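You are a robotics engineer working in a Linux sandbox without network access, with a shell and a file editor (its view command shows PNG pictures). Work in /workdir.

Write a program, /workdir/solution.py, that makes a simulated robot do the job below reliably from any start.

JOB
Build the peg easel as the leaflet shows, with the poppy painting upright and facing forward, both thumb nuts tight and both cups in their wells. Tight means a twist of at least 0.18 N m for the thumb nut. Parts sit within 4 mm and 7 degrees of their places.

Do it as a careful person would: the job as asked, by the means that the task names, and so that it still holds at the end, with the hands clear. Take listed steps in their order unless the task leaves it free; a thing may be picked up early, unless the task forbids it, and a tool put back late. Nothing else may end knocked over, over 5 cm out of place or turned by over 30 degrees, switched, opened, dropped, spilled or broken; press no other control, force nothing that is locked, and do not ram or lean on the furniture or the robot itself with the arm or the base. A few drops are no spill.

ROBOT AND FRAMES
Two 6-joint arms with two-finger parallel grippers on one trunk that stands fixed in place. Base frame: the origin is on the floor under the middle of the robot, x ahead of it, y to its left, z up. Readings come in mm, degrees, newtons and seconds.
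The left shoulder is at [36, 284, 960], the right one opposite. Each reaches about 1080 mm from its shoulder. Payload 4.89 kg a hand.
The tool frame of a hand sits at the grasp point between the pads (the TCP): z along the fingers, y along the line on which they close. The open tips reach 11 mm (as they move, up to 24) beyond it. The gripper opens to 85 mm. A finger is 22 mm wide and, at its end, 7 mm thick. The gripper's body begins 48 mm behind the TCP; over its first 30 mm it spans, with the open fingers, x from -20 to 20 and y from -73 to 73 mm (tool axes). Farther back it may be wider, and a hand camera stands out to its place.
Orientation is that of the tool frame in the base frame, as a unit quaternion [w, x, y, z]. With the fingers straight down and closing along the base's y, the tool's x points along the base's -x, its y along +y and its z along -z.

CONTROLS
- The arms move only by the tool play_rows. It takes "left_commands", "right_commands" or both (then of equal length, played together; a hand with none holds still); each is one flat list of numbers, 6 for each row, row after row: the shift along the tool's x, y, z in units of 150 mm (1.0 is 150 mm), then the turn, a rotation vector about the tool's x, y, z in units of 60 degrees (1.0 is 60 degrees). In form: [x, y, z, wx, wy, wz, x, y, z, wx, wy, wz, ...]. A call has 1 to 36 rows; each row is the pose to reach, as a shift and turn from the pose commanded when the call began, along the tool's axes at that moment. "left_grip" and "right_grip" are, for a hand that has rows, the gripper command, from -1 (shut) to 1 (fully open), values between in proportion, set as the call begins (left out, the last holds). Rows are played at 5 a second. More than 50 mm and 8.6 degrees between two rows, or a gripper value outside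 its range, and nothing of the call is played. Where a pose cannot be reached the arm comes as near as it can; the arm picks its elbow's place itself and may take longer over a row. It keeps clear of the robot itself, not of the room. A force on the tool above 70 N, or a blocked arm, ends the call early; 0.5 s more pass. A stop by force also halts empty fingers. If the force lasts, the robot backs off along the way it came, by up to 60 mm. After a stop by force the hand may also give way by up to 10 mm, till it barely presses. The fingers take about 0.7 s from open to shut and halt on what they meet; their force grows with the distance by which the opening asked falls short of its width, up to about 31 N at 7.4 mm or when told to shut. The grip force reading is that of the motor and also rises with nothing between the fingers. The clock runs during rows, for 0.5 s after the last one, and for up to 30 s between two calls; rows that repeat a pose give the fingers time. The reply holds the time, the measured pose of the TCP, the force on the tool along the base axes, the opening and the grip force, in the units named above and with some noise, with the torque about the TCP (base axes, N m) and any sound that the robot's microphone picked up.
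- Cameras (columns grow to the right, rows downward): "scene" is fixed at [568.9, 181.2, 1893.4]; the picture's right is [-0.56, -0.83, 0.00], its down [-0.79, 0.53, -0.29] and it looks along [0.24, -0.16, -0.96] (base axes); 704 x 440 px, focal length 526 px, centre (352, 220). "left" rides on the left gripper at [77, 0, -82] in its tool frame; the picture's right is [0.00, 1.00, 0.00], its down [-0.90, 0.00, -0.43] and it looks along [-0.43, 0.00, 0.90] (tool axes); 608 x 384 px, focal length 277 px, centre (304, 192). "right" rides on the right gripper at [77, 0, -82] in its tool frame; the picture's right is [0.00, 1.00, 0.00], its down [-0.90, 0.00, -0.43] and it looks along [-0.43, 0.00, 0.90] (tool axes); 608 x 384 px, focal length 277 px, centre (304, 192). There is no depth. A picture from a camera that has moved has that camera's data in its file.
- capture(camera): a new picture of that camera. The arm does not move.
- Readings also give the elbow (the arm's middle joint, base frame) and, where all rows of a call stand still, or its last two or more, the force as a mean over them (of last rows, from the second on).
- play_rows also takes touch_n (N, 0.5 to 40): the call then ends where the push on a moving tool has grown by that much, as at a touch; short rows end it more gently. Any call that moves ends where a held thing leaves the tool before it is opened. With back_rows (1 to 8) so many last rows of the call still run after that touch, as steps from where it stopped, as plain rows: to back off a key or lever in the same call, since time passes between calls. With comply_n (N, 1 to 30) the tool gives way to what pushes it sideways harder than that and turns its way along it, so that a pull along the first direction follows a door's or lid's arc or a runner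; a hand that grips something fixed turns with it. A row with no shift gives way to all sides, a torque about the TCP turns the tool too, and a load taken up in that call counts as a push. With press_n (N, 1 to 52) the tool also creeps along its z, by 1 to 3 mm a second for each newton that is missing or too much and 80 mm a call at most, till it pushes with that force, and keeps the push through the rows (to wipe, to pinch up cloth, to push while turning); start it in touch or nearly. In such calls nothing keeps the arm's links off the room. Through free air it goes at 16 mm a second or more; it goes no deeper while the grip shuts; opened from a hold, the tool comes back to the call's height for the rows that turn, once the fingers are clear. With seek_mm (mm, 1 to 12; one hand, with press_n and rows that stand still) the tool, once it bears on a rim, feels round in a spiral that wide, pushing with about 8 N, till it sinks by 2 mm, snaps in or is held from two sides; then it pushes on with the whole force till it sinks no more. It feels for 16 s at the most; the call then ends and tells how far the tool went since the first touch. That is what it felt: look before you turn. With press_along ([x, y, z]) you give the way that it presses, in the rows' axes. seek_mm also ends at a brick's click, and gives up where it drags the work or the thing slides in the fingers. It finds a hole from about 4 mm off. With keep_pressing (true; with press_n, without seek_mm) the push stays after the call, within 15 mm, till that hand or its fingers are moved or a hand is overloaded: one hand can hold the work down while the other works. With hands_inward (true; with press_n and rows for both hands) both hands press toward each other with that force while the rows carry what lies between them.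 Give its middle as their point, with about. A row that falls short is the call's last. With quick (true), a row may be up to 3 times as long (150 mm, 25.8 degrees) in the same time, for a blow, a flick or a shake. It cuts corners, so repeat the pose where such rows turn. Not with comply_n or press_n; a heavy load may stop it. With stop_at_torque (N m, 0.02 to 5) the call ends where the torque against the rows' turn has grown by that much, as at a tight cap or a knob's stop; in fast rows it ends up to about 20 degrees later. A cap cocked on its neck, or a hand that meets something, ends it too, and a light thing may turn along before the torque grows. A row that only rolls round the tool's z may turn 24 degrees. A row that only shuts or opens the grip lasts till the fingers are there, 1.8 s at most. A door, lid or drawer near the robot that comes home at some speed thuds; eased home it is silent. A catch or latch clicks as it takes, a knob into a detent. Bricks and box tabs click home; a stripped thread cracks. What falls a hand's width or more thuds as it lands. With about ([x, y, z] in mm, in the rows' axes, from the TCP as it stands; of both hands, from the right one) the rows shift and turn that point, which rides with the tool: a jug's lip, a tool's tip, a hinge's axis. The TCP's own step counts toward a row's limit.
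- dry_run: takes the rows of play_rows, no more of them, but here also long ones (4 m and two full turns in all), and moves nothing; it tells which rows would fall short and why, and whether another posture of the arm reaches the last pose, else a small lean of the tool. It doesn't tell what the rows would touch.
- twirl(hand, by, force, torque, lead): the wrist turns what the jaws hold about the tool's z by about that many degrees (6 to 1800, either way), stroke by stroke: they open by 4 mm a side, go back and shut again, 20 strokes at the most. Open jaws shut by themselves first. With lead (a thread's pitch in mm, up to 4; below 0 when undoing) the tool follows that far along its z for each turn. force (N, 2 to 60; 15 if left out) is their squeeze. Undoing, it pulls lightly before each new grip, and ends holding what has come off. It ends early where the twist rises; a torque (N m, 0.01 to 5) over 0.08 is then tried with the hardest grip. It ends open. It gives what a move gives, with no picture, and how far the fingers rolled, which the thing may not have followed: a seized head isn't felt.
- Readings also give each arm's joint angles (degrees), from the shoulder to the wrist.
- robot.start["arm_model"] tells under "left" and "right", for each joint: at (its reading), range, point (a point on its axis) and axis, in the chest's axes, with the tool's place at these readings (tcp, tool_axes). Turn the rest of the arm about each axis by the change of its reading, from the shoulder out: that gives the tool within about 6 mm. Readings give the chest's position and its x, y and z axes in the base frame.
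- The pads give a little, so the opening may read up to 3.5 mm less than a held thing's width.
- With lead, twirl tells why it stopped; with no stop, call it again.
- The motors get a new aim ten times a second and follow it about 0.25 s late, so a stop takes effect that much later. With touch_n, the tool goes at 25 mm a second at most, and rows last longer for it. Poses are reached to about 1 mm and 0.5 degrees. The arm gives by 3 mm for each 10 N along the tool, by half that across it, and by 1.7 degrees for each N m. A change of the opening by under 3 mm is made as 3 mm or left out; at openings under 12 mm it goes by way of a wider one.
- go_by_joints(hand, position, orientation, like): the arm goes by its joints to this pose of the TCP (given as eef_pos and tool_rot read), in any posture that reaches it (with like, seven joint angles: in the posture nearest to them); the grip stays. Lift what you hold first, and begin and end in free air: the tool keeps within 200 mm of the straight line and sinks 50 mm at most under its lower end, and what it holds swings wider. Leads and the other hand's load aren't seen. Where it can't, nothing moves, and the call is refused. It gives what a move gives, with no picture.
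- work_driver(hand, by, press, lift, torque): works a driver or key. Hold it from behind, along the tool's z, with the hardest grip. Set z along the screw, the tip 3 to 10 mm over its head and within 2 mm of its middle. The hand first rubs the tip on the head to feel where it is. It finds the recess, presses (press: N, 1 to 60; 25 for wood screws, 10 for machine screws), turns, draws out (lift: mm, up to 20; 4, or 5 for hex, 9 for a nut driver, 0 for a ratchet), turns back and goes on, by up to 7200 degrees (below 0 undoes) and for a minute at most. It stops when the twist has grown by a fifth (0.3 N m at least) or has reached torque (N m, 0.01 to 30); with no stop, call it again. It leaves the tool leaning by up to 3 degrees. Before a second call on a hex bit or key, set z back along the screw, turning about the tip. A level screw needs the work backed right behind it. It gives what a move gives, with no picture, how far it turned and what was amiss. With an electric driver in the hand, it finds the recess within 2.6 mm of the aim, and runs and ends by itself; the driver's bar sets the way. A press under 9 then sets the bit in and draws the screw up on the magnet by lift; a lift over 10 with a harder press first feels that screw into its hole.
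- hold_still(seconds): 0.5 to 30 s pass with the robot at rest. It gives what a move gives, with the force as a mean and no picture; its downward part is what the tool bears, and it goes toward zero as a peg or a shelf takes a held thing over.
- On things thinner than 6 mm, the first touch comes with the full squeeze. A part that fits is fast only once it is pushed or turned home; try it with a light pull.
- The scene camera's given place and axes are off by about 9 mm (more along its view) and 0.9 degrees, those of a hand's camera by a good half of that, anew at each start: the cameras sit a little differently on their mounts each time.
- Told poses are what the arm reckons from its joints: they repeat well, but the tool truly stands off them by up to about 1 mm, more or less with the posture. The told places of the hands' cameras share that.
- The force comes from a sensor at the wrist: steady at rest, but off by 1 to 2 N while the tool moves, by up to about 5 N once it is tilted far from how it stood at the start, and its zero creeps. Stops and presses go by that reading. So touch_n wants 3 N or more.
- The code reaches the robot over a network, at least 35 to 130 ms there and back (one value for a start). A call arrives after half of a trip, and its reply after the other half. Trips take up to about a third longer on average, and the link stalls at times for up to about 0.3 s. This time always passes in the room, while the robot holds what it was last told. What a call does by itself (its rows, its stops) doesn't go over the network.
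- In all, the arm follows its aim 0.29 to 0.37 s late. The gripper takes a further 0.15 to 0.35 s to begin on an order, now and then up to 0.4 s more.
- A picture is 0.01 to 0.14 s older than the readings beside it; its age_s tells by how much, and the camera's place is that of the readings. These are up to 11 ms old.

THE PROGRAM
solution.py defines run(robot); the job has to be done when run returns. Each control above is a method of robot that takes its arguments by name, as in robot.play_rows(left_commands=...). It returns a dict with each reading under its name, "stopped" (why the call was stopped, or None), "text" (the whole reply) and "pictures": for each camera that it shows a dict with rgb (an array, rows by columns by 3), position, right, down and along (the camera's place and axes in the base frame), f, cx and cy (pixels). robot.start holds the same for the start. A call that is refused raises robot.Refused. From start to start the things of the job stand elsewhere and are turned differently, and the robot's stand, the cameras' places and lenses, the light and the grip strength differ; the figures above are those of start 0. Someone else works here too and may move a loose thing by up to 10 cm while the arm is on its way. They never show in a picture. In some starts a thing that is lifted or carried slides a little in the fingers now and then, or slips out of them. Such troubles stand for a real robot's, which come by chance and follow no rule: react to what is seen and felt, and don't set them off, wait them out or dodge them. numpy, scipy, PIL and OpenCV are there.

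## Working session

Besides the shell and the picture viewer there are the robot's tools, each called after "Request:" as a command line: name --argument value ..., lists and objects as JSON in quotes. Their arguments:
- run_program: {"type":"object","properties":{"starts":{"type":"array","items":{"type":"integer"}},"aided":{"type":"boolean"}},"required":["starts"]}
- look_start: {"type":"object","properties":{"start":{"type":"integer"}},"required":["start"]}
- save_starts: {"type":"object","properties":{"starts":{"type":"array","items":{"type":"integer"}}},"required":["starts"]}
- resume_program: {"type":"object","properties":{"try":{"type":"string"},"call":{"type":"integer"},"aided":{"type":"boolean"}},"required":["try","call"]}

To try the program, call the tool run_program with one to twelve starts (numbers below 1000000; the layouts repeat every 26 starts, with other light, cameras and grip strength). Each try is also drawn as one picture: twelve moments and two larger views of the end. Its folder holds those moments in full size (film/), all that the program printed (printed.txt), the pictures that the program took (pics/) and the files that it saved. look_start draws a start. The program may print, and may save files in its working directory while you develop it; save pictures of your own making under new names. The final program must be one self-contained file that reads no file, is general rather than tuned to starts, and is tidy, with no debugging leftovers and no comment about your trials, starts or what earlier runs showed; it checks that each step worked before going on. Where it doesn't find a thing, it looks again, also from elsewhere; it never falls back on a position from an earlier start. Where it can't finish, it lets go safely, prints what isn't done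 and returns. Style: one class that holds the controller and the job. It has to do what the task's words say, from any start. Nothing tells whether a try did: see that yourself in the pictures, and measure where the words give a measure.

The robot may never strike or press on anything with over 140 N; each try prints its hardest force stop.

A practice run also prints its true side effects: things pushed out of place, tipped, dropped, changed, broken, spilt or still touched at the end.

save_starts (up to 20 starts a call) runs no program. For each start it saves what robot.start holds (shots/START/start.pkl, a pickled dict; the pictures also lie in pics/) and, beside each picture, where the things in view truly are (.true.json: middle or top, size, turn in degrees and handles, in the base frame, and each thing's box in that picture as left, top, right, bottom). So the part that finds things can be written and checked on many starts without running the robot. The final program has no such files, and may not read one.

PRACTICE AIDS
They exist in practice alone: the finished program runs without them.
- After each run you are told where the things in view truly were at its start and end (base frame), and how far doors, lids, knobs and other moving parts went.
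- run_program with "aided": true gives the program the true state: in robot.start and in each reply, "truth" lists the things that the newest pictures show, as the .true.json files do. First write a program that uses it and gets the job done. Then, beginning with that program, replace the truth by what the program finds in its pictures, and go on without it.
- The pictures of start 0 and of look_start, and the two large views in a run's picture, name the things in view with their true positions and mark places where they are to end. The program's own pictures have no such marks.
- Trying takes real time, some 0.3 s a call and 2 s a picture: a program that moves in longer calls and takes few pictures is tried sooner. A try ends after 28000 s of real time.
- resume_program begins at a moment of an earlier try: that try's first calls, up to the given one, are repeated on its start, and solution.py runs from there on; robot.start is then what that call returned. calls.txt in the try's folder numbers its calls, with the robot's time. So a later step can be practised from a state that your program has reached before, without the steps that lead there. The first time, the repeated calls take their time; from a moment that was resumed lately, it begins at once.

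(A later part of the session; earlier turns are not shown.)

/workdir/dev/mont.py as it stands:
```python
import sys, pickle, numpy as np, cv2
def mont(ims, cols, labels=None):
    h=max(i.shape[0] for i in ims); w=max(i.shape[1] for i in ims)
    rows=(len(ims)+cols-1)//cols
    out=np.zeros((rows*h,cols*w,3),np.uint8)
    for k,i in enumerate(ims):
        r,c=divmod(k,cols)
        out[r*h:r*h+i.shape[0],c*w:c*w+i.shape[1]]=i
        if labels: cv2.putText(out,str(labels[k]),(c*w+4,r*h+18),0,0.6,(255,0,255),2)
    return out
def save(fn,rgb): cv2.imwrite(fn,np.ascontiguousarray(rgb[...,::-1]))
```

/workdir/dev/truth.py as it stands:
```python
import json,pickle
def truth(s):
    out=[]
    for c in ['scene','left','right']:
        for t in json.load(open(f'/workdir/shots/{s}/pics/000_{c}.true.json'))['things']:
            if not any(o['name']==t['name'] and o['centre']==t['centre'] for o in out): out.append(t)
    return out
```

```bash
cd /workdir; sed -n '/=== install nut/,$p' runs/017_start0/log.txt | cut -c1-330 | head -90; ls runs/017_start0 | head -30; ls runs/017_start0/*.pkl
```

```text
[555] === install nut t 1004.4 real 1029
[563] inspect left nut [882.45 383.3  747.41] yaw -16.9 tilt 4.6 like 0.82 3
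[563] grasp left nut cost 3.3 open 40 tip [0. 0. 3.] z [ 0.  0. -1.] x [-1.  0. -0.] 
[569]     l  {'touch_n': 6} pos [882.6 384.8 767. ] F [ 0.4 -1.1  0.9] T [0.17 0.04 0.02] gap 39.9  
[570]     l  {'left_grip': -1.0} pos [882.9 384.6 768.9] F [ 0.7 -1.9  4. ] T [0.16 0.09 0.  ] gap 25.1  
[572]   grip like 0.82 change [ 0.96  0.23  0.79  0.02 -0.35 -0.  ]
[575]   grip like 0.83 change [-0.23  0.06 -0.13  0.06  5.06  0.  ]
[578]   grip2 like 0.72 change [ 0.09  0.02 -0.18  0.23  1.14 -0.02]
[578]   fit base [-0.09 -0.16 -0.34 -0.01 -0.01 -0.  ] part [-1.08  0.04  1.4  -0.12 -1.05  0.01] like [0.95 0.82 0.84 0.52] tops [-0.9  0.3  0. ] [ 0.   0.1 -0.1]
[585]   grip2 like 0.7 change [ 1.21  0.   -1.59  0.09  0.69 -0.01]
[585]   fit base [-0.01 -0.11 -0.13  0.05  0.06 -0.04] part [ 0.37 -0.06  0.27 -0.17 -2.95  0.01] like [0.95 0.9  0.83 0.84 0.54 0.54] tops [-0.5  0.2  0.1] [ 0.5  0.1 -0.1]
[589]   fit base [ 0.04 -0.12 -0.2  -0.06 -0.03  0.04] part [-1.02 -0.1   0.53  0.25  2.5  -0.02] like [0.96 0.91 0.78 0.83 0.5  0.51] tops [-0.8  0.2 -0. ] [ 0.2 -0.  -0.1]
[593]   fit base [-0.35  0.04  0.16  0.   -0.    0.  ] part [-0.17  0.09  0.22  0.01 -0.11  0.  ] like [0.94 0.91 0.83 0.84 0.58 0.52] tops [-0.2  0.3 -0. ] [-0.5 -0.7 -0. ]
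[597]   fit base [ 0.17  0.2  -0.3   0.04  0.06 -0.01] part [ 0.07  0.06 -0.11  0.12 -0.22 -0.01] like [0.95 0.91 0.83 0.85 0.6  0.52] tops [-0.7  0.2  0. ] [ 0.6  0.2 -0.1]
[597]   aligned [-0.2   0.29 -0.28 -0.43 -0.23 -0.28]
[598]     l  {'touch_n': 5} pos [ 708.7  -67.9 1044.1] F [ 0.3 -1.1 -0.2] T [0.27 0.15 0.05] gap 25.1  
[598]   left 7.9
[600]   grip2 like 0.77 change [-0.    0.06  0.35  0.15  0.12 -0.02]
[600]   fit base [-0.05 -0.12 -0.09  0.08  0.   -0.04] part [-0.03 -0.01  0.03  0.28 -0.24 -0.02] like [0.92 0.9  0.89 0.53] tops [-0.3  0.3 -0. ] [-0.  -0.3 -0. ]
[600]   entered True 7.0
[601]     l  {'touch_n': 6} pos [ 708.8  -67.6 1044. ] F [-0.6 -0.7  3.8] T [0.19 0.26 0.02] gap 25.1  
[602]   left 7.3
[603]     l twirl {'hand': 'left', 'by': 1080, 'force': 15, 'torque': 0.27, 'lead': 1.0} pos [ 710.7  -65.  1041.3] F [ 0.7 -0.8  0.5] T [0.16 0.1  0.03] gap 38.3  {'fingers rolled': 990.0, 'strokes': 7}
[604]     l twirl {'hand': 'left', 'by': 1080, 'force': 15, 'torque': 0.27, 'lead': 1.0} pos [ 711.1  -64.  1038.6] F [ 1.3 -1.1  0.6] T [0.19 0.18 0.03] gap 38.3  {'fingers rolled': 900.0, 'strokes': 6}
[605]     l twirl {'hand': 'left', 'by': 1080, 'force': 15, 'torque': 0.27, 'lead': 1.0} pos [ 710.5  -62.6 1037.4] F [ 1.  -1.4  0.4] T [0.23 0.13 0.04] gap 38.3 the twist at the wrist rose to the torque asked for {'fingers rolled': 256.0, 'strokes': 4}
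[606]     l twirl {'hand': 'left', 'by': 360, 'force': 15, 'torque': 0.27, 'lead': 1.0} pos [ 710.4  -62.9 1037.4] F [ 0.5 -1.3  0.6] T [0.22 0.07 0.04] gap 38.9 the twist at the wrist rose to the torque asked for {'fingers rolled': 1.0, 'strokes': 2}
[611]   fit base [-0.37 -2.97 -0.08 -0.1  -0.21 -4.4 ] part [-0.39  0.3   0.76  0.36  0.11  0.09] like [0.35 0.47 0.57 0.81] tops [-1.6  0.2 -0. ] [ 1.3  2.  -0. ]
[616]   fit base [-3.54 -2.2   0.5   0.02  0.24 -2.06] part [-0.25  0.27  0.14  1.46  1.06  0.09] like [0.87 0.83 0.81 0.   0.57 0.8  0.37 0.79] tops [-0.   0.1  0. ] [-0.4  0.7 -0. ]
[616] EXAMINED nut like 0.64 height 0.2 miss [0.7] lean 2.9 HOME
[616]     TRUE thumb nut [947.0, 404.0, 747.0] 102.0 0 on mast [ 432.5 -115.6  -38. ]
[616]     TRUE thumb nut [713.0, -64.0, 1017.0] -64.0 12 on mast [-59.7   1.7 263.3]
[616] === install nut t 1267.5 real 1406
[617]   SHORT left [922.79 418.48 827.63] (np.float64(3.3814948034799923), np.float64(0.1602651808066032))
[625] inspect left nut [947.25 403.7  747.32] yaw 4.3 tilt 1.7 like 0.7 3
[625] grasp left nut cost 2.9 open 40 tip [0. 0. 3.] z [ 0.  0. -1.] x [-1.  0. -0.] 
[631]     l  {'touch_n': 6} pos [948.1 404.4 767.4] F [ 0.6 -0.8  0.9] T [0.13 0.07 0.03] gap 39.9  
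[632]     l  {'left_grip': -1.0} pos [948.1 404.4 767.4] F [ 0.7 -1.2  1.1] T [0.17 0.09 0.02] gap 25.7  
[634]   grip like 0.81 change [ 0.33  0.31  0.32 -0.06  2.62  0.  ]
[637]   grip like 0.69 change [ 0.11  0.09  0.13  0.01 -0.78  0.  ]
[642]   grip2 like 0.65 change [-0.08 -0.01  0.11  0.02 -1.11 -0.  ]
[642]   fit base [-0.   -0.04 -0.14 -0.01  0.02 -0.02] part [-0.32 -0.01  0.52  0.23  0.25 -0.  ] like [0.95 0.43 0.75 0.49] tops [-0.6  0.4 -0. ] [-0.3  0.7 -0.1]
[649]   grip2 like 0.58 change [ 0.77  0.05 -0.95  0.17 -1.42  0.01]
[649]   fit base [-0.   -0.06 -0.18 -0.04  0.04 -0.03] part [-0.56  0.01  0.62  0.08  1.36 -0.  ] like [0.9  0.51 0.43 0.63 0.47 0.51] tops [-0.6 -0.2 -0. ] [-0.5  0.7 -0.3]
[649]   aligned [-0.04 -0.04  0.82 -0.59  0.05 -0.06]
[650]     l  {'touch_n': 5} pos [ 721.5   56.7 1043.1] F [ 0.8 -1.6 -0.5] T [0.22 0.17 0.06] gap 25.7  
[650]   left 7.4
[652]   grip2 like 0.79 change [ 0.62 -0.05 -0.87  0.08  2.71 -0.01]
[652]   fit base [ 0.2  -0.31 -0.14 -0.01  0.02  0.12] part [-0.21 -0.01  0.3   0.03 -0.18 -0.  ] like [0.88 0.44 0.89 0.41] tops [ 0.  -0.5  0.1] [ 0.1 -0.4  0. ]
[652]   entered True 6.9
[653]     l  {'touch_n': 6} pos [ 722.7   55.6 1043.4] F [-0.3 -0.9  4.8] T [0.14 0.05 0.06] gap 25.7  
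[654]   left 7.3
[655]     l twirl {'hand': 'left', 'by': 1080, 'force': 15, 'torque': 0.27, 'lead': 1.0} pos [ 723.7   54.9 1038. ] F [ 1.3 -1.   1.3] T [0.13 0.19 0.06] gap 39.3  {'fingers rolled': 1080.0, 'strokes': 7}
[656]     l twirl {'hand': 'left', 'by': 1080, 'force': 15, 'torque': 0.27, 'lead': 1.0} pos [ 722.8   54.  1035.1] F [ 1.  -0.6  0.3] T [0.11 0.13 0.04] gap 38.0  {'fingers rolled': 980.0, 'strokes': 6}
[657]     l twirl {'hand': 'left', 'by': 1080, 'force': 15, 'torque': 0.27, 'lead': 1.0} pos [ 723.1   54.3 1034.8] F [ 0.8 -0.8  0.8] T [0.12 0.11 0.02] gap 38.3 the twist at the wrist rose to the torque asked for {'fingers rolled': 103.0, 'strokes': 3}
[658]     l twirl {'hand': 'left', 'by': 360, 'force': 15, 'torque': 0.27, 'lead': 1.0} pos [ 723.    54.8 1034.8] F [ 0.3 -0.8  0.9] T [0.12 0.04 0.02] gap 38.3 the twist at the wrist rose to the torque asked for {'fingers rolled': 0.0, 'strokes': 2}
[664]   fit base [ 0.61  0.05 -0.05 -0.08 -0.09  0.09] part [-0.17  0.07 -0.79 -0.09 -1.34 -0.04] like [0.92 0.89 0.74 0.8 ] tops [ 1.  -0.5 -0. ] [-1.6  0.1  0.1]
[664] EXAMINED nut like 0.79 height -0.9 miss [1.8] lean 2.7 HOME
[664]     TRUE thumb nut [726.0, 56.0, 1017.0] 122.0 12 on mast [ 60.1   1.4 263.4]
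[664]     TRUE thumb nut [712.0, -62.0, 1017.0] -64.0 12 on mast [-58.7   1.3 263.8]
[664] === install cup t 1516.7 real 1720
[671] inspect right cup [ 698.78 -347.29  759.01] yaw -179.8 tilt 17.0 like 0.77 3
[671] grasp right cup cost 3.5 open 48 tip [-2.74  0.   16.74] z [-0.34  0.   -0.94] x [-0.94  0.    0.34] 
[677]     r  {'touch_n': 6} pos [ 697.4 -348.   782.8] F [ 0.6 -0.4  0.8] T [0.03 0.05 0.03] gap 48.5  
[678]     r  {'right_grip': -1.0} pos [ 697.2 -348.   783. ] F [0.4 0.1 0.8] T [-0.07  0.01  0.02] gap 34.3  
[680]   grip like 0.83 change [-0.52  0.3  -0.45  0.23 -3.38  0.11]
[683]   grip like 0.69 change [ 0.05  0.25  0.04  0.16 -0.27  0.07]
[687]   grip2 like 0.58 change [-1.65 -0.2   1.35 -0.23  1.88 -0.09]
[687]   fit base [-0.01 -0.    0.02  0.01  0.    0.  ] part [ 0.09 -0.05 -0.08 -0.1  -0.03 -0.04] like [0.92 0.87 0.62 0.06] tops [ 0.2  0.2 -0. ] [ 0.2  0.1 -0. ]
[698]   grip2 like 0.71 change [ 1.87  0.25 -1.61  0.47 -2.33  0.23]
[698]   fit base [ 0.02  0.   -0.04  0.01  0.01 -0.  ] part [-0.06  0.03  0.1   0.09  0.01  0.04] like [0.89 0.75 0.87 0.73 0.2  0.12] tops [ 1.6  0.4 -0. ] [ 0.1 -0.1 -0. ]
[702]   fit base [-0.06 -0.1  -0.05  0.01  0.07 -0.02] part [ 0.14  0.05 -0.3   0.25 -0.14  0.11] like [0.91 0.75 0.87 0.69 0.2  0.17] tops [ 1.9  0.5 -0. ] [ 0.2  0.1 -0. ]
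[702]   aligned [-0.32 -0.12  0.55 -0.39 -0.1   0.2 ]
[703]     r  {'touch_n': 5} pos [856.7 -71.1 800.4] F [-0.2 -1.3 -0.1] T [ 0.15 -0.06  0.03] gap 34.3  
[703]   left 3.3
[705]   grip2 like 0.65 change [-1.41  0.02  1.62 -0.23 -2.97 -0.12]
[705]   fit base [-0.03 -0.    0.01 -0.   -0.    0.  ] part [-0.12  0.24  0.03 -0.32  0.77 -0.16] like [0.85 0.7  0.7  0.12] tops [1.7 0.3 0. ] [ 0.1 -0.   0. ]
[705]   entered True 1.1
[706]     r  {'touch_n': 6} pos [857.7 -72.5 798.9] F [-0.4 -0.9  3.6] T [0.05 0.02 0.04] gap 34.3  
[706]   left -0.2
[713]   fit base [-0.59  0.28  0.09  0.12  0.31  0.12] part [ 0.29 -0.07  0.56  0.13 -0.5   0.  ] like [0.89 0.88 0.69 0.86] tops [0. 0. 0.] [-0.  0.  0.]
[713] EXAMINED cup like 0.82 height 0.5 miss [0.5] lean 1.0 HOME
[713]     TRUE dipper cup [703.0, 284.0, 759.0] 102.0 21 on mast [284.3 103.5  20.6]
[713]     TRUE dipper cup [854.0, -65.0, 775.0] 90.0 0 on mast [-44.8 -86.1  -3. ]
[713] === install cup t 1598.1 real 1804
[721] inspect left cup [702.52 283.27 759.34] yaw -172.8 tilt 19.3 like 0.8 3
[721] grasp left cup cost 4.6 open 48 tip [-2.74  0.   16.74] z [-0.34  0.   -0.94] x [-0.94  0.    0.34] 
[727]     l  {'touch_n': 6} pos [699.6 284.2 783.3] F [ 0.7 -0.5  1.3] T [0.08 0.07 0.03] gap 48.5  
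[728]     l  {'left_grip': -1.0} pos [699.5 284.2 783.4] F [ 0.6 -0.8  1.2] T [0.14 0.08 0.03] gap 33.7  
[730]   grip like 0.82 change [-0.45  0.42 -0.43 -0.37 -2.95 -0.13]
[733]   grip like 0.58 change [ 0.28  0.69  0.27 -0.37 -0.18 -0.14]
c0085_move.pkl
c0085_stock.pkl
c0107_install.pkl
c0151_install.pkl
c0200_install.pkl
c0257_install.pkl
c0335_move.pkl
c0368_install.pkl
c0412_install.pkl
c0464_install.pkl
c0510_install.pkl
c0555_install.pkl
c0616_install.pkl
c0664_install.pkl
c0713_install.pkl
calls.txt
film
film.png
log.txt
o0089_inspect_base.jpg
o0107_inspect_base.jpg
o0107_review.jpg
o0112_inspect_upright.jpg
o0121_grip.jpg
o0127_grip.jpg
o0130_fit.jpg
o0136_fit.jpg
o0140_fit.jpg
o0143_fit.jpg
o0151_examine.jpg
runs/017_start0/c0085_move.pkl
runs/017_start0/c0085_stock.pkl
runs/017_start0/c0107_install.pkl
runs/017_start0/c0151_install.pkl
runs/017_start0/c0200_install.pkl
runs/017_start0/c0257_install.pkl
runs/017_start0/c0335_move.pkl
runs/017_start0/c0368_install.pkl
runs/017_start0/c0412_install.pkl
runs/017_start0/c0464_install.pkl
runs/017_start0/c0510_install.pkl
runs/017_start0/c0555_install.pkl
runs/017_start0/c0616_install.pkl
runs/017_start0/c0664_install.pkl
runs/017_start0/c0713_install.pkl
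```

```bash
cd /workdir; ls runs/017_start0/film tmp | head -80; ls start0/pics; cat runs/017_start0/printed.txt | tail -40
```

```text
runs/017_start0/film:
00_0s.png
01_69s.png
02_108s.png
03_180s.png
04_258s.png
05_405s.png
06_562s.png
07_818s.png
08_962s.png
09_1201s.png
10_1407s.png
11_1735s.png

tmp:
a.png
a.py
all.py
b.png
b.py
c.png
c.py
cams.pkl
d.png
d.py
d1.txt
e.png
e.py
e2.py
f0_0.pkl
f0_1.pkl
f0_10.pkl
f0_11.pkl
f0_2.pkl
f0_3.pkl
f0_4.pkl
f0_5.pkl
f0_6.pkl
f0_7.pkl
f0_8.pkl
f0_9.pkl
f10_0.pkl
f10_1.pkl
f10_10.pkl
f10_11.pkl
f10_2.pkl
f10_3.pkl
f10_4.pkl
f10_5.pkl
f10_6.pkl
f10_7.pkl
f10_8.pkl
f10_9.pkl
f11_0.pkl
f11_1.pkl
f11_10.pkl
f11_11.pkl
f11_2.pkl
f11_3.pkl
f11_4.pkl
f11_5.pkl
f11_6.pkl
f11_7.pkl
f11_8.pkl
f11_9.pkl
f12_0.pkl
f12_1.pkl
f12_10.pkl
f12_11.pkl
f12_2.pkl
f12_3.pkl
f12_4.pkl
f12_5.pkl
f12_6.pkl
f12_7.pkl
f12_8.pkl
f12_9.pkl
f13_0.pkl
f13_1.pkl
f13_10.pkl
000_left.json
000_left.png
000_right.json
000_right.png
000_scene.json
000_scene.png
The easel is built.
```

View /workdir/runs/017_start0/film.png

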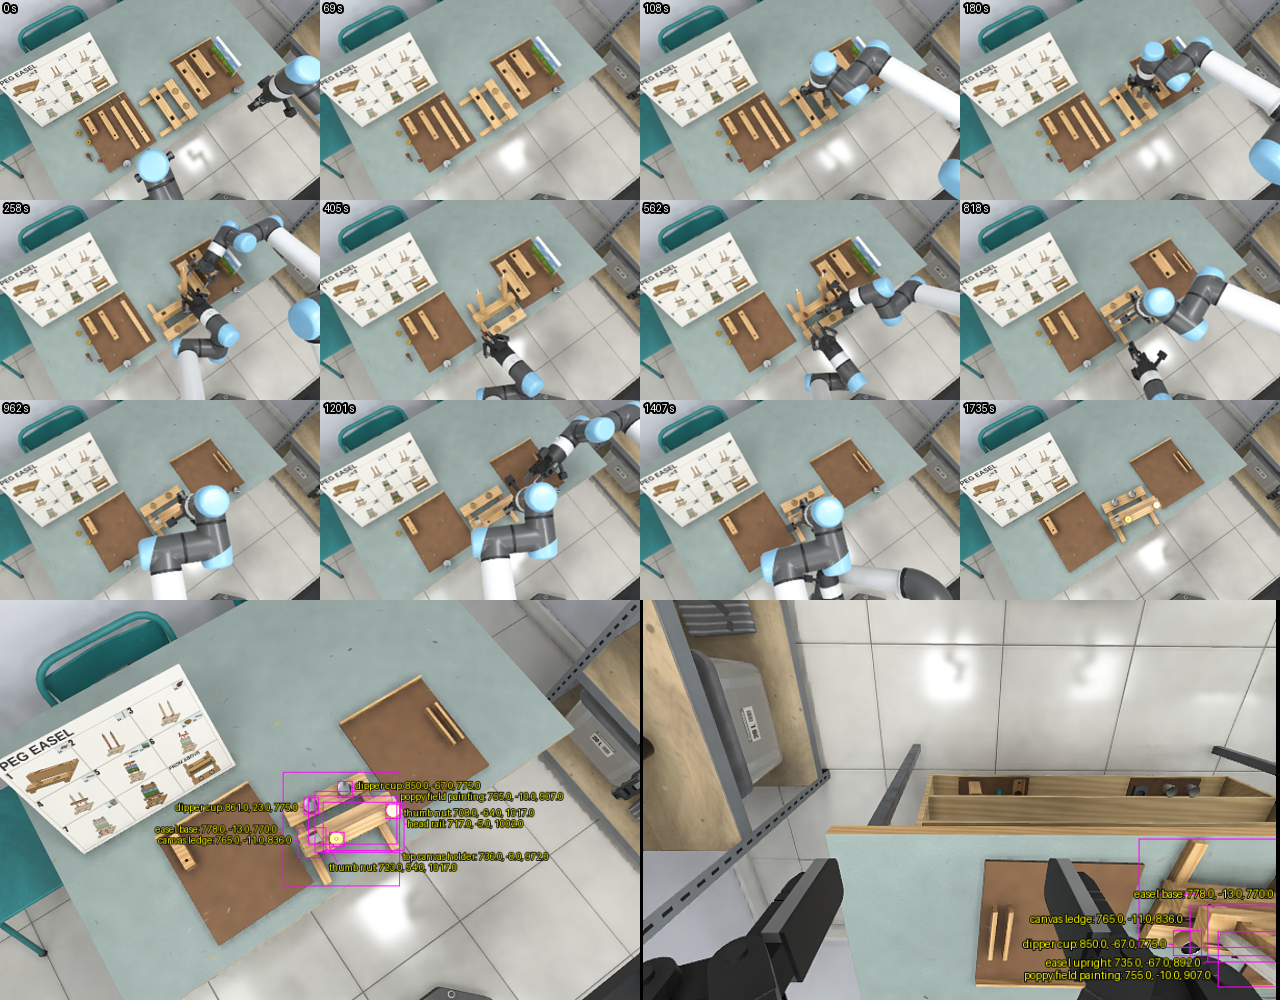

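```bash
cd /workdir; ls tmp | grep -v '^f[0-9]' | head -60; ls pics | head; cat dev/lib.py; cat dev/sub.py
```

```text
a.png
a.py
all.py
b.png
b.py
c.png
c.py
cams.pkl
d.png
d.py
d1.txt
e.png
e.py
e2.py
fa.txt
fake_0.txt
fake_1.txt
fake_10.txt
fake_11.txt
fake_12.txt
fake_13.txt
fake_14.txt
fake_15.txt
fake_16.txt
fake_17.txt
fake_18.txt
fake_19.txt
fake_2.txt
fake_20.txt
fake_21.txt
fake_22.txt
fake_23.txt
fake_24.txt
fake_25.txt
fake_3.txt
fake_4.txt
fake_5.txt
fake_6.txt
fake_7.txt
fake_8.txt
fake_9.txt
fall.txt
fb.txt
fit_base_back.png
fit_base_front.png
fit_base_side.png
fit_base_top.png
fit_base_top2.png
fit_block.png
fit_cup.png
fit_holder_top.png
fit_ledge_end.png
fit_ledge_top.png
fit_nut.png
fit_paint.png
fit_paint2.png
fit_peg.png
fit_small.png
fit_up_foot.png
fit_up_stud.png
import pickle,sys,types,time,glob; sys.path.insert(0,'/workdir'); sys.path.insert(0,'/workdir/dev')
open('/workdir/tmp/all.py','w').write(''.join(open(f).read() for f in sorted(glob.glob('/workdir/src/*.py'))))
exec(compile(''.join(open(f).read() for f in sorted(glob.glob('/workdir/src/*.py'))),'/workdir/tmp/all.py','exec'),globals())
from mont import mont,save
from truth import truth
np.set_printoptions(precision=2,suppress=True,linewidth=170)
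def builder(s): return EaselBuilder(types.SimpleNamespace(start=pickle.load(open(f'/workdir/shots/{s%26}/start.pkl','rb'))))
def draw(b,p,things,scale=2):
    o=cv2.resize(p.rgb,None,fx=scale,fy=scale,interpolation=cv2.INTER_CUBIC)
    for t in things:
        m=b.match(p,t,2.5)
        if m:
            for u,n,f,w in zip(m.pixels,m.normals,m.offsets,m.weights):
                cv2.circle(o,tuple(np.int32((u-n*f+.5)*scale)),1,(0,0,255) if abs(f)<1 and w>.3 else (255,0,0),-1)
    return o
def yaw_of(T): return np.degrees(np.arctan2(T[1,0],T[0,0]))
NAMES={'base':'easel base','upright':'easel upright','ledge':'canvas ledge','holder':'top canvas holder','rail':'head rail','painting':'poppy field painting','peg':'easel peg','nut':'thumb nut','cup':'dipper cup'}
MODELS={m.name:m for m in (BASE,UPRIGHT,LEDGE,HOLDER,RAIL,PAINTING,PEG,NUT,CUP,BLOCK,BOARD,RACK)}
def err(s,t):
    c=carry(t.pose,t.model.middle); T=[q for q in truth(s%26) if q['name']==NAMES.get(t.model.name) or (t.model is BOARD and 'board' in q['name'])]
    if not T: return f'{c}'
    q=min(T,key=lambda q:length(c-q['centre']))
    return f"{c-q['centre']} yaw {yaw_of(t.pose):.1f}/{q['yaw']} tilt {angle(t.pose[:3,2],UP):.0f}/{q['tilt']}"
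def crop(b,p,t,size=200,dots=True,centre=None,radius=None):
    pose=b.pose_in(p,t); c=carry(pose,t.model.middle) if centre is None else centre
    u,d=project(p,b.lens(p),c); r=(radius or t.model.radius*1.35)*p.f/max(d,1); k=size/(2*r)
    if d<30 or not(0<u[0]<608 and 0<u[1]<384): return None
    M=np.array([[k,0,size/2-k*u[0]],[0,k,size/2-k*u[1]]]); o=cv2.warpAffine(p.rgb,M,(size,size),flags=cv2.INTER_CUBIC)
    m=b.match(p,t,2.5) if dots else None
    if m:
        for q,n,f,w in zip(m.pixels,m.normals,m.offsets,m.weights):
            cv2.circle(o,tuple(np.int32(np.round(M@np.r_[q-n*f,1]))),1,(0,0,255) if abs(f)<1 and w>.3 else (255,0,255),-1)
    return o
def world(s):
    b=builder(s); b.mount,T=pickle.load(open(f'/workdir/tmp/w{s}.pkl','rb')); b.things=[b.new_thing(MODELS[n],p) for n,p in T]; b.base=b.things[0]; return b
class Un(pickle.Unpickler):
    def persistent_load(self, n): return MODELS[n]
def load(path):
    import solution
    st,n,extra=Un(open(path,'rb')).load(); b=builder(0); vars(b).update(st); return b,extra
def why(b,side,poses,gap,without=()):
    j,sp=b.solve_joints(side,poses); best=(99,)
    if sp.min()<3: return f'reach {sp.round()} {j[np.argmin(sp)].round()}'
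    for k,pose in enumerate(poses):
        balls=b.body(side,pose,gap); balls[:,3]+=4*(balls[:,3]>12)
        h=(balls[:,2]-740-balls[:,3])*6; i=np.argmin(h)
        if h[i]<best[0]: best=(round(h[i],1),'table',k,carry(inverse(pose),balls[i,:3]).round(),balls[i,3])
        for t in b.things:
            if any(t is w for w in without): continue
            for place,half,r in t.model.solids:
                d=(distances(balls[:,:3],b.where(t)@place,half,r)-balls[:,3])*(6 if t.model is BOARD else 1); i=np.argmin(d)
                if d[i]<best[0]: best=(round(d[i],1),t.model.name,k,carry(inverse(pose),balls[i,:3]).round(),balls[i,3])
    return best
import json
def pics_of(b,run,upto,first=1):
    out=[]
    for f in sorted(glob.glob(f'/workdir/runs/{run}/pics/*.png')):
        n,side=f.split('/')[-1][:-4].split('_')
        if side=='scene' or not first<=int(n)<=upto: continue
        s=json.load(open(f[:-4]+'.json')); told=frame(s['position'],s['along'],s['down']); o=OTHER[side]
        out.append(Record(side=side,rgb=cv2.imread(f)[...,::-1].copy(),f=s['f'],gap=85,layers={},centre=np.array([s['cx'],s['cy']])-.5,told=told,error=EYE,tools={side:told@inverse(LENS),o:b.rest_pose(o)},other=b.body(o,b.rest_pose(o),85),n=int(n)))
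    return out
def sub(p,a,b,n=1):
    p='/workdir/src/'+p; s=open(p).read(); assert a in s,(p,a); open(p,'w').write(s.replace(a,b) if n==0 else s.replace(a,b,n))
def swap(p,start,end,new):
    p='/workdir/src/'+p; s=open(p).read(); a=s.index(start); b=s.index(end,a+1) if end else len(s); open(p,'w').write(s[:a]+new+s[b:])
```

```bash
cd /workdir; cat src/30_see.py src/50_look.py
```

```text
    # ------------------------------------------------------------ pictures and edge fitting

    def capture(self, side):
        """A picture of a hand's camera; the hand's aim is set to where the camera's place says it is."""
        shot = self.call("capture", camera=side)["pictures"][side]
        told, other = frame(shot["position"], shot["along"], shot["down"]), OTHER[side]
        self.aim[side] = told @ inverse(LENS)
        return Record(side=side, rgb=np.asarray(shot["rgb"]), f=shot["f"], gap=self.gap(side), layers={},
                      centre=np.array([shot["cx"], shot["cy"]]) - 0.5, told=told, error=EYE, tools=dict(self.aim),
                      other=self.body(other, self.aim[other], self.gap(other)))

    def lens(self, picture):
        return picture.told @ self.mount[picture.side] @ picture.error

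    def layer(self, picture, name):
        """A picture prepared for one purpose: edges of some colour, or the mask of the fingers."""
        if name not in picture.layers:
            if name == "fingers":
                mask = finger_mask(picture.gap, LENS @ self.mount[picture.side], picture)
                image = cv2.dilate(mask, np.ones((7, 7), np.uint8))
            else:
                image = cv2.GaussianBlur(np.float32(picture.rgb), (0, 0), 0.7)
                r, g, b = cv2.split(image + 4)
                if name == "red":
                    image = np.clip(13 * (r - 2 * g + b) / (r + g + b) - 0.75, 0, 1)
                elif name == "brass":
                    glare = (g > 0.955 * r) & (r > 0.93 * g) & (g > 190) & (b < 0.9 * g)
                    image = np.maximum(np.clip(10 * (g - b) / (g + b) - 2.2, 0, 1) * (r > 0.9 * g), glare)
                elif name in ("wood", "board"):
                    image = r + g - 1.6 * b
                elif name == "metal":
                    image = np.maximum(b - cv2.GaussianBlur(b, (0, 0), 1.6), 0)
                elif name == "canvas":
                    image = b
            picture.layers[name] = image
        return picture.layers[name]

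    def pose_in(self, picture, thing):
        for side, held in self.held.items():
            if held is thing:
                return picture.tools[side] @ thing.grip
        return self.where(thing)

    def unblocked(self, eye, points, balls, poses):
        """Which points can be seen from eye past an arm's balls and past things, given as pairs of model and pose."""
        rays = points - eye
        balls = balls[(balls[:, 3] > 3) & (length(balls[:, :3] - eye) - balls[:, 3] < length(rays).max(initial=0))]
        along = np.clip(rays @ (balls[:, :3] - eye).T / (rays ** 2).sum(1)[:, None], 0, 1)
        free = (length(eye + along[..., None] * rays[:, None] - balls[:, :3]) > balls[:, 3] + 1).all(1)
        for model, pose in poses:
            middle = carry(pose, model.middle) - eye
            along = np.clip(rays @ middle / (rays ** 2).sum(1), 0, 1)
            if model is not BOARD and (length(along[:, None] * rays - middle) < model.radius).any():
                for place, half, is_rod in model.solids:
                    free &= ~hidden(points, eye, pose @ place, half, is_rod)
        return free

    def in_sight(self, picture, points, without=None, border=4):
        """Which points the picture shows, hidden neither by an arm nor by a thing other than without."""
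        lens = self.lens(picture)
        pixels, depth = project(picture, lens, points)
        size = np.array(picture.rgb.shape[1::-1])
        seen = (depth > 25) & (depth < 650) & ((pixels > border) & (pixels < size - 1 - border)).all(-1)
        u, v = np.int32(np.clip(pixels, 0, size - 1) + 0.5).T
        seen &= self.layer(picture, "fingers")[v, u] == 0
        if seen.any():
            poses = [(t.model, self.pose_in(picture, t)) for t in self.things if t is not without]
            seen[seen] = self.unblocked(lens[:3, 3], points[seen], picture.other, poses)
        return seen

    def match(self, picture, thing, reach, slack=0):
        """The edges of the picture within reach pixels of a thing's outline, shifted as a whole by up to slack."""
        pose, lens, model = self.pose_in(picture, thing), self.lens(picture), thing.model
        points, tangents, out, kinds = outline(model, carry(inverse(pose), lens[:3, 3]), picture.f)
        world = carry(pose, points)
        seen = self.in_sight(picture, world, thing)
        if seen.sum() < 5:
            return None
        points, world, kinds = points[seen], world[seen], kinds[seen]
        pixels = project(picture, lens, world)[0]
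        along = unit(project(picture, lens, carry(pose, points + tangents[seen]))[0] - pixels)
        normals = along[:, ::-1] * [1, -1]
        outward = project(picture, lens, carry(pose, points + out[seen]))[0] - pixels
        normals *= np.where((outward * normals).sum(1) < 0, -1, 1)[:, None]
        steps = np.arange(-reach - slack - 2, reach + slack + 2.1, 0.5)
        spots = pixels[:, None] + steps[:, None] * normals[:, None]

        def slope(name):
            profile = sum(sample(self.layer(picture, name), spots + k * along[:, None]) for k in (-0.8, 0.8))
            return (profile[:, :-2] - profile[:, 2:]) / 2

        colours = slope("colours")
        strength = length(colours)
        if model.colour == "wood":
            strength *= np.where((colours @ [1, 1, -1.6] < 0) & (kinds[:, None] > 0), 0.4, 1)
        elif model.colour in ("red", "brass"):
            tinted = np.clip(cv2.blur(slope(model.colour), (7, 1)) * 8, 0.3, 2)
            strength *= np.choose(kinds[:, None], [1, tinted, colours.sum(2) > 0])
        elif model.colour == "metal":
            strength = np.where(kinds[:, None] == 2, 2 * sample(self.layer(picture, "metal"), spots)[:, 1:-1], strength)
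        steps, rows = steps[1:-1], np.arange(len(points))
        centres = np.zeros(len(points))
        if slack:
            shifts = np.indices((2 * slack + 1,) * 2).reshape(2, -1).T - slack
            shifts = shifts[length(shifts) <= slack]
            soft = cv2.blur(np.float32(strength / (strength + 20)), (5, 1))
            votes = soft[rows, np.int32(np.round((shifts @ normals.T - steps[0]) * 2))].mean(1)
            centres = normals @ shifts[np.argmax(votes * (1 - 0.1 * length(shifts) / slack))]
        inner = strength[:, 1:-1]
        peaks = (inner >= strength[:, :-2]) & (inner > strength[:, 2:])
        best = 1 + np.argmax(peaks * inner * np.exp(-((steps[1:-1] - centres[:, None]) / reach) ** 2), axis=1)
        before, top, after = (strength[rows, best + k] for k in (-1, 0, 1))
        offsets = steps[best] + np.clip(0.25 * (after - before) / np.maximum(2 * top - before - after, 1e-3), -1, 1)
        found = peaks[rows, best - 1] & (top > 6) & (np.abs(offsets - centres) < reach + 0.5)
        return Record(picture=picture, thing=thing, points=points, normals=normals, offsets=offsets, kinds=kinds,
                      pixels=pixels + offsets[:, None] * normals, weights=found * np.minimum(top / 18, 1),
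                      raised=world[:, 2] > self.table.height + BOARD_THICKNESS + 3)

    def unknown(self, owner, key, spread, pivot=EYE):
        """An unknown of a fit: the pose owner[key] may be off by about spread (mm, degrees) in the axes of pivot."""
        return Record(owner=owner, key=key, spread=np.array(spread, float), pivot=pivot, start=owner[key],
                      x=np.zeros(6), thing=None)

    def freedom(self, thing, spread, pivot=None):
        """The unknown for a thing's grip, seat or pose, as it is held, mounted or loose."""
        if any(thing is held for held in self.held.values()):
            key, middle = "grip", shift(z=12)
        elif thing.seat is not None:
            key, middle = "seat", thing.seat
        else:
            key, middle = "pose", shift(*carry(thing.pose, thing.model.middle))
        unknown = self.unknown(vars(thing), key, spread, middle if pivot is None else pivot)
        unknown.thing = thing
        return unknown

    def residuals(self, match, unknowns):
        """Pixel errors of matched edges and their slopes over the unknowns."""
        picture, thing = match.picture, match.thing
        pose, lens = self.pose_in(picture, thing), self.lens(picture)
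        world = carry(pose, match.points)
        pixels, depth = project(picture, lens, world)
        errors = ((pixels - match.pixels) * match.normals).sum(1)
        inward = -((pixels - picture.centre) * match.normals).sum(1)
        push = np.c_[match.normals * picture.f, inward] / depth[:, None] @ lens[:3, :3].T
        slopes = np.zeros((len(errors), 6 * len(unknowns)))
        for k, unknown in enumerate(unknowns):
            if unknown.owner is vars(picture) or unknown.key == picture.side:
                sign, pivot = -1, lens
            elif unknown.thing is thing:
                sign, pivot = 1, pose @ inverse(getattr(thing, unknown.key)) @ unknown.pivot @ shift(*unknown.x[:3])
            elif unknown.thing is not None and unknown.thing.model is BASE and thing.seat is not None:
                sign, pivot = 1, unknown.pivot @ shift(*unknown.x[:3])
            else:
                continue
            lever = np.radians(np.cross(world - pivot[:3, 3], push))
            slopes[:, 6 * k:6 * k + 6] = sign * np.c_[push @ pivot[:3, :3], lever @ pivot[:3, :3]]
        return errors, slopes

    def fit(self, pictures, unknowns, reaches=(5, 3, 2, 1.5), slack=0, also=()):
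        """Adjusts the unknowns till the outlines of their things (and of also) lie on the pictures' edges."""
        things = [u.thing for u in unknowns if u.thing] + list(also)
        prior = np.concatenate([0.5 / u.spread for u in unknowns]) ** 2
        for stage, reach in enumerate(reaches):
            matches = [self.match(p, t, reach, 0 if stage else slack) for p in pictures for t in things]
            matches = [m for m in matches if m]
            if not matches:
                break
            trust = np.concatenate([m.weights for m in matches])
            for scale in (2 + slack * (not stage), 0.6, 0.35, 0.35):
                errors, slopes = (np.concatenate(p) for p in zip(*(self.residuals(m, unknowns) for m in matches)))
                weighted = slopes.T * trust / (1 + (errors / (scale * reach)) ** 2) ** 2
                x = np.concatenate([u.x for u in unknowns])
                x -= np.linalg.solve(weighted @ slopes + np.diag(prior), weighted @ errors + prior * x)
                for unknown, part in zip(unknowns, x.reshape(-1, 6)):
                    unknown.x = part
                    step = unknown.pivot @ twist(part) @ inverse(unknown.pivot)
                    unknown.owner[unknown.key] = step @ unknown.start if unknown.thing else unknown.start @ step
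        for side, thing in self.held.items():
            if thing:
                thing.pose = self.aim[side] @ thing.grip

    def agreement(self, pictures, thing, tolerance=1.0):
        """The share of a thing's outline that lies on edges of the pictures, and how many points tell."""
        hits, total = 0.0, 0.0
        for match in filter(None, (self.match(picture, thing, 2.5) for picture in pictures)):
            worth = np.choose(match.kinds, [0.1, 0.1, 1.0] if thing.model is CUP else [0.5, 1.0, 2.5])
            worth = worth * np.where(match.raised | (thing.model is BOARD), 1, 0.3)
            hits += (worth * match.weights * np.exp(-(match.offsets / (1.3 * tolerance)) ** 4)).sum()
            total += worth.sum()
        return hits / (total + 3), total


    # ------------------------------------------------------------ looking

    def survey(self, jitter):
        """Pictures of the whole table from both hands."""
        views = [(800, 440, 330, -10, 8), (840, 280, 300, -80, 5), (830, 40, 320, -70, -12),
                 (810, 60, 320, 0, 0), (820, 90, 290, 100, 8), (800, 300, 320, 70, 12)]
        pictures = []
        for side, sign in SIDES.items():
            if self.held[side]:
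                continue
            self.park_other(side)
            for view in views:
                x, y, distance, yaw, pitch = view + jitter * self.random.normal(size=5) * [30, 40, 15, 15, 5]
                pose = turn("z", yaw * sign) @ turn("y", pitch) @ DOWN
                pose = shift(*[x, y * sign, self.table.height] - carry(pose @ LENS, [0, -36, distance + 10])) @ pose
                if self.route(side, pose) is not None:
                    self.travel(side, pose, gap=85)
                    pictures.append(self.capture(side))
        return pictures

    def calibrate(self, pictures, things, reaches, slack=0):
        """Fits how the cameras sit on the hands together with the poses of things."""
        unknowns = [self.unknown(self.mount, side, [5, 5, 6, 0.6, 0.6, 0.6]) for side in SIDES]
        for thing in things:
            flat = thing.model is BASE or thing.model is BOARD
            unknowns.append(self.freedom(thing, [10, 10, 0.05, 0.05, 0.05, 5] if flat else [3, 3, 2, 2, 2, 2]))
        self.fit(pictures, unknowns, reaches, slack)

    def take_stock(self):
        """Finds the table's edge and every part, looking again from other places for what is missing."""
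        window, pictures = ((600, -560), (1060, 600)), []
        for attempt in range(3):
            pictures += self.survey(jitter=attempt > 0)
            for pose in self.outline_guesses(BASE, BASE.rests[0], pictures, window, 3) if not self.base else ():
                base, self.mount = self.new_thing(BASE, pose), {side: EYE for side in SIDES}
                self.calibrate(pictures, [base], (4, 4, 3, 2, 1.5, 1.5), slack=14)
                if self.likeness(pictures, base) > BASE.enough:
                    self.base, self.things = base, [base]
                    break
            for model, count in STOCK if self.base else ():
                if len(self.all_of(model)) < count:
                    rests = model.rests if attempt or model is CUP else model.rests[:1]
                    for likeness, thing in self.search(model, pictures, window, rests, 3 + 2 * count):
                        if likeness > model.enough and len(self.all_of(model)) < count and not self.crowded(thing):
                            self.things.append(thing)
            missing = [model.name for model, count in STOCK if len(self.all_of(model)) < count]
            if not missing:
                break
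        else:
            raise Setback("not found: " + ", ".join(missing))
        self.calibrate(pictures, [t for t in self.things if t.model.colour in ("wood", "board")], (2, 1.5))
        self.things.append(self.new_thing(RACK, self.all_of(PAINTING)[0].pose))
        boards = np.mean([board.pose[0, 3] for board in self.all_of(BOARD)])
        grid = self.grid(((boards - 290, -500), (boards - 165, 500)), 2.0)
        edges = self.slopes_from_above(pictures, "canvas", grid, self.table.height).real.mean(1)
        self.table.near, self.table.far = grid[0][np.argmax(edges), 0], boards + 170

    def vantage(self, side, points, distance, slants, taken=(), without=None, coming=()):
        """A tool pose within easy reach that shows the points well, from another side than the eyes taken.

        It keeps clear of the poses that the other tool is coming to.
        """
        centre, other = points.mean(0), np.vstack([self.other_arm(side, pose) for pose in [None, *coming]])
        balls = self.body(OTHER[side], self.aim[OTHER[side]], self.gap(OTHER[side]))
        things = [(t.model, self.where(t)) for t in self.things if t is not without]
        rolls = np.array([turn("z", roll) for roll in range(0, 360, 30)])
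        poses, costs = [], []
        for slant, azimuth in product({*slants, min(slants) - 15}, range(0, 360, 20)):
            ray = shift(*centre) @ turn("z", azimuth) @ turn("y", 180 - slant)
            alike = sum(max(0, 1 - angle(-ray[:3, 2], before - centre) / 60) for before in taken)
            for scale in (1, 1.25, 1.6):
                hid = 1 - self.unblocked(carry(ray, [0, 0, -scale * distance]), points, balls, things).mean()
                poses += list(ray @ rolls @ shift(0, 0.12 * scale * distance, -scale * distance) @ inverse(LENS))
                costs += [5 * hid + 4 * alike + 3 * (scale - 1) + 0.7 * (slant not in slants)] * len(rolls)
        joints, spare = self.solve_joints(side, poses)
        effort = length((joints - self.solve_joints(side, self.aim[side])[0]) * [1, 1, 0.6, 0.6, 0.6, 0.3])
        order = [k for k in np.argsort(costs + effort / 100) if spare[k] > 10]
        clear = (poses[k] for k in order if self.free_room(side, poses[k], other, 85) > 14)
        return next((pose for pose in islice(clear, 6) if self.route(side, pose) is not None), None)

    def look_at(self, side, points, distance, count, slants=(20, 35), without=None):
        """Up to count pictures of the points from different sides."""
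        pictures = []
        for _ in range(count):
            taken = [picture.told[:3, 3] for picture in pictures]
            pose = self.vantage(side, points, distance, slants, taken, without)
            if pose is None:
                self.park_other(side)
                pose = self.vantage(side, points, distance, slants, taken, without)
            if pose is not None:
                self.travel(side, pose, gap=85)
                pictures.append(self.capture(side))
        return pictures

    def loose(self):
        return [t for t in self.things if t.seat is None and t.model.grasps
                and not any(t is held for held in self.held.values())]

    def is_gone(self, pictures, thing):
        """Whether the pictures show a thing's place well, and the thing is not there."""
        shown = sum(self.in_sight(p, carry(thing.pose, thing.model.cloud), thing).mean() for p in pictures
                    if length(p.told[:3, 3] - self.middle(thing)) < 380)
        if shown < 1.3 or self.likeness(pictures, thing) > 0.8 * thing.model.enough:
            return False
        before = thing.pose
        if self.settle(pictures, thing, rough=True) > thing.model.enough:
            return False
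        thing.pose = before
        return True

    def lose(self, thing):
        """Books a thing as fallen to the table, to be looked for."""
        thing.pose, thing.seat = shift(*self.middle(thing)[:2], self.table.height) @ thing.model.rests[0], None
        self.lost.append(thing)

    def free_hand(self, thing):
        """The empty hand that is nearest to a thing."""
        return max((side for side in SIDES if not self.held[side]), key=lambda s: SIDES[s] * (self.middle(thing)[1] - 1))

    def find_again(self, thing):
        """Looks for a thing that is not where it was: first around that place, then all over the table."""
        model, centre = thing.model, np.r_[self.middle(thing)[:2], self.table.height + 10]
        family = self.family(thing)
        side = self.free_hand(thing)
        around = centre + np.vstack([ring(70, 8)[0], ring(130, 8)[0]])
        pictures = []
        for reach in (150, 1000, 1000):
            if reach < 1000:
                pictures += self.look_at(side, around, 330 if len(family) == 1 else 470, 3, (10, 25), thing)
            else:
                pictures += self.survey(jitter=len(pictures) > 3)
            window = np.clip([centre[:2] - reach, centre[:2] + reach], [self.table.near, -620], [self.table.far + 90, 620])
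            everything, self.things = self.things, [t for t in self.things if not any(t is f for f in family)]
            found = [t for likeness, t in self.search(model, pictures, window, model.rests)
                     if likeness > model.enough and not self.crowded(t)]
            self.things = everything
            if found:
                thing.pose = found[0].pose
                return
        raise Setback(f"the {model.name} cannot be found")

    def inspect(self, thing, side):
        """Measures a loose thing from close by, and follows up whatever is seen to have been moved."""
        model = thing.model
        for _ in range(3):
            pictures = self.look_at(side, carry(thing.pose, model.cloud[::3]), 165 + 0.7 * model.radius,
                                    3 if model.round else 2, without=thing)
            others = [t for t in self.loose() if t is not thing and self.is_gone(pictures, t)]
            best = self.settle(pictures, thing, rough=True)
            if model.round and best < 0.8:
                window = self.middle(thing)[:2] + [[-30, -30], [30, 30]]
                everything, self.things = self.things, [t for t in self.things if t is not thing]
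                for likeness, other in self.search(model, pictures, window, model.rests, 2):
                    if likeness > best and not self.crowded(other):
                        best, thing.pose = likeness, other.pose
                self.things = everything
            for other in others + [thing] * int(best < model.enough):
                self.find_again(other)
            if best >= model.enough and not others:
                return pictures
        raise Setback(f"the {model.name} cannot be made out")
```

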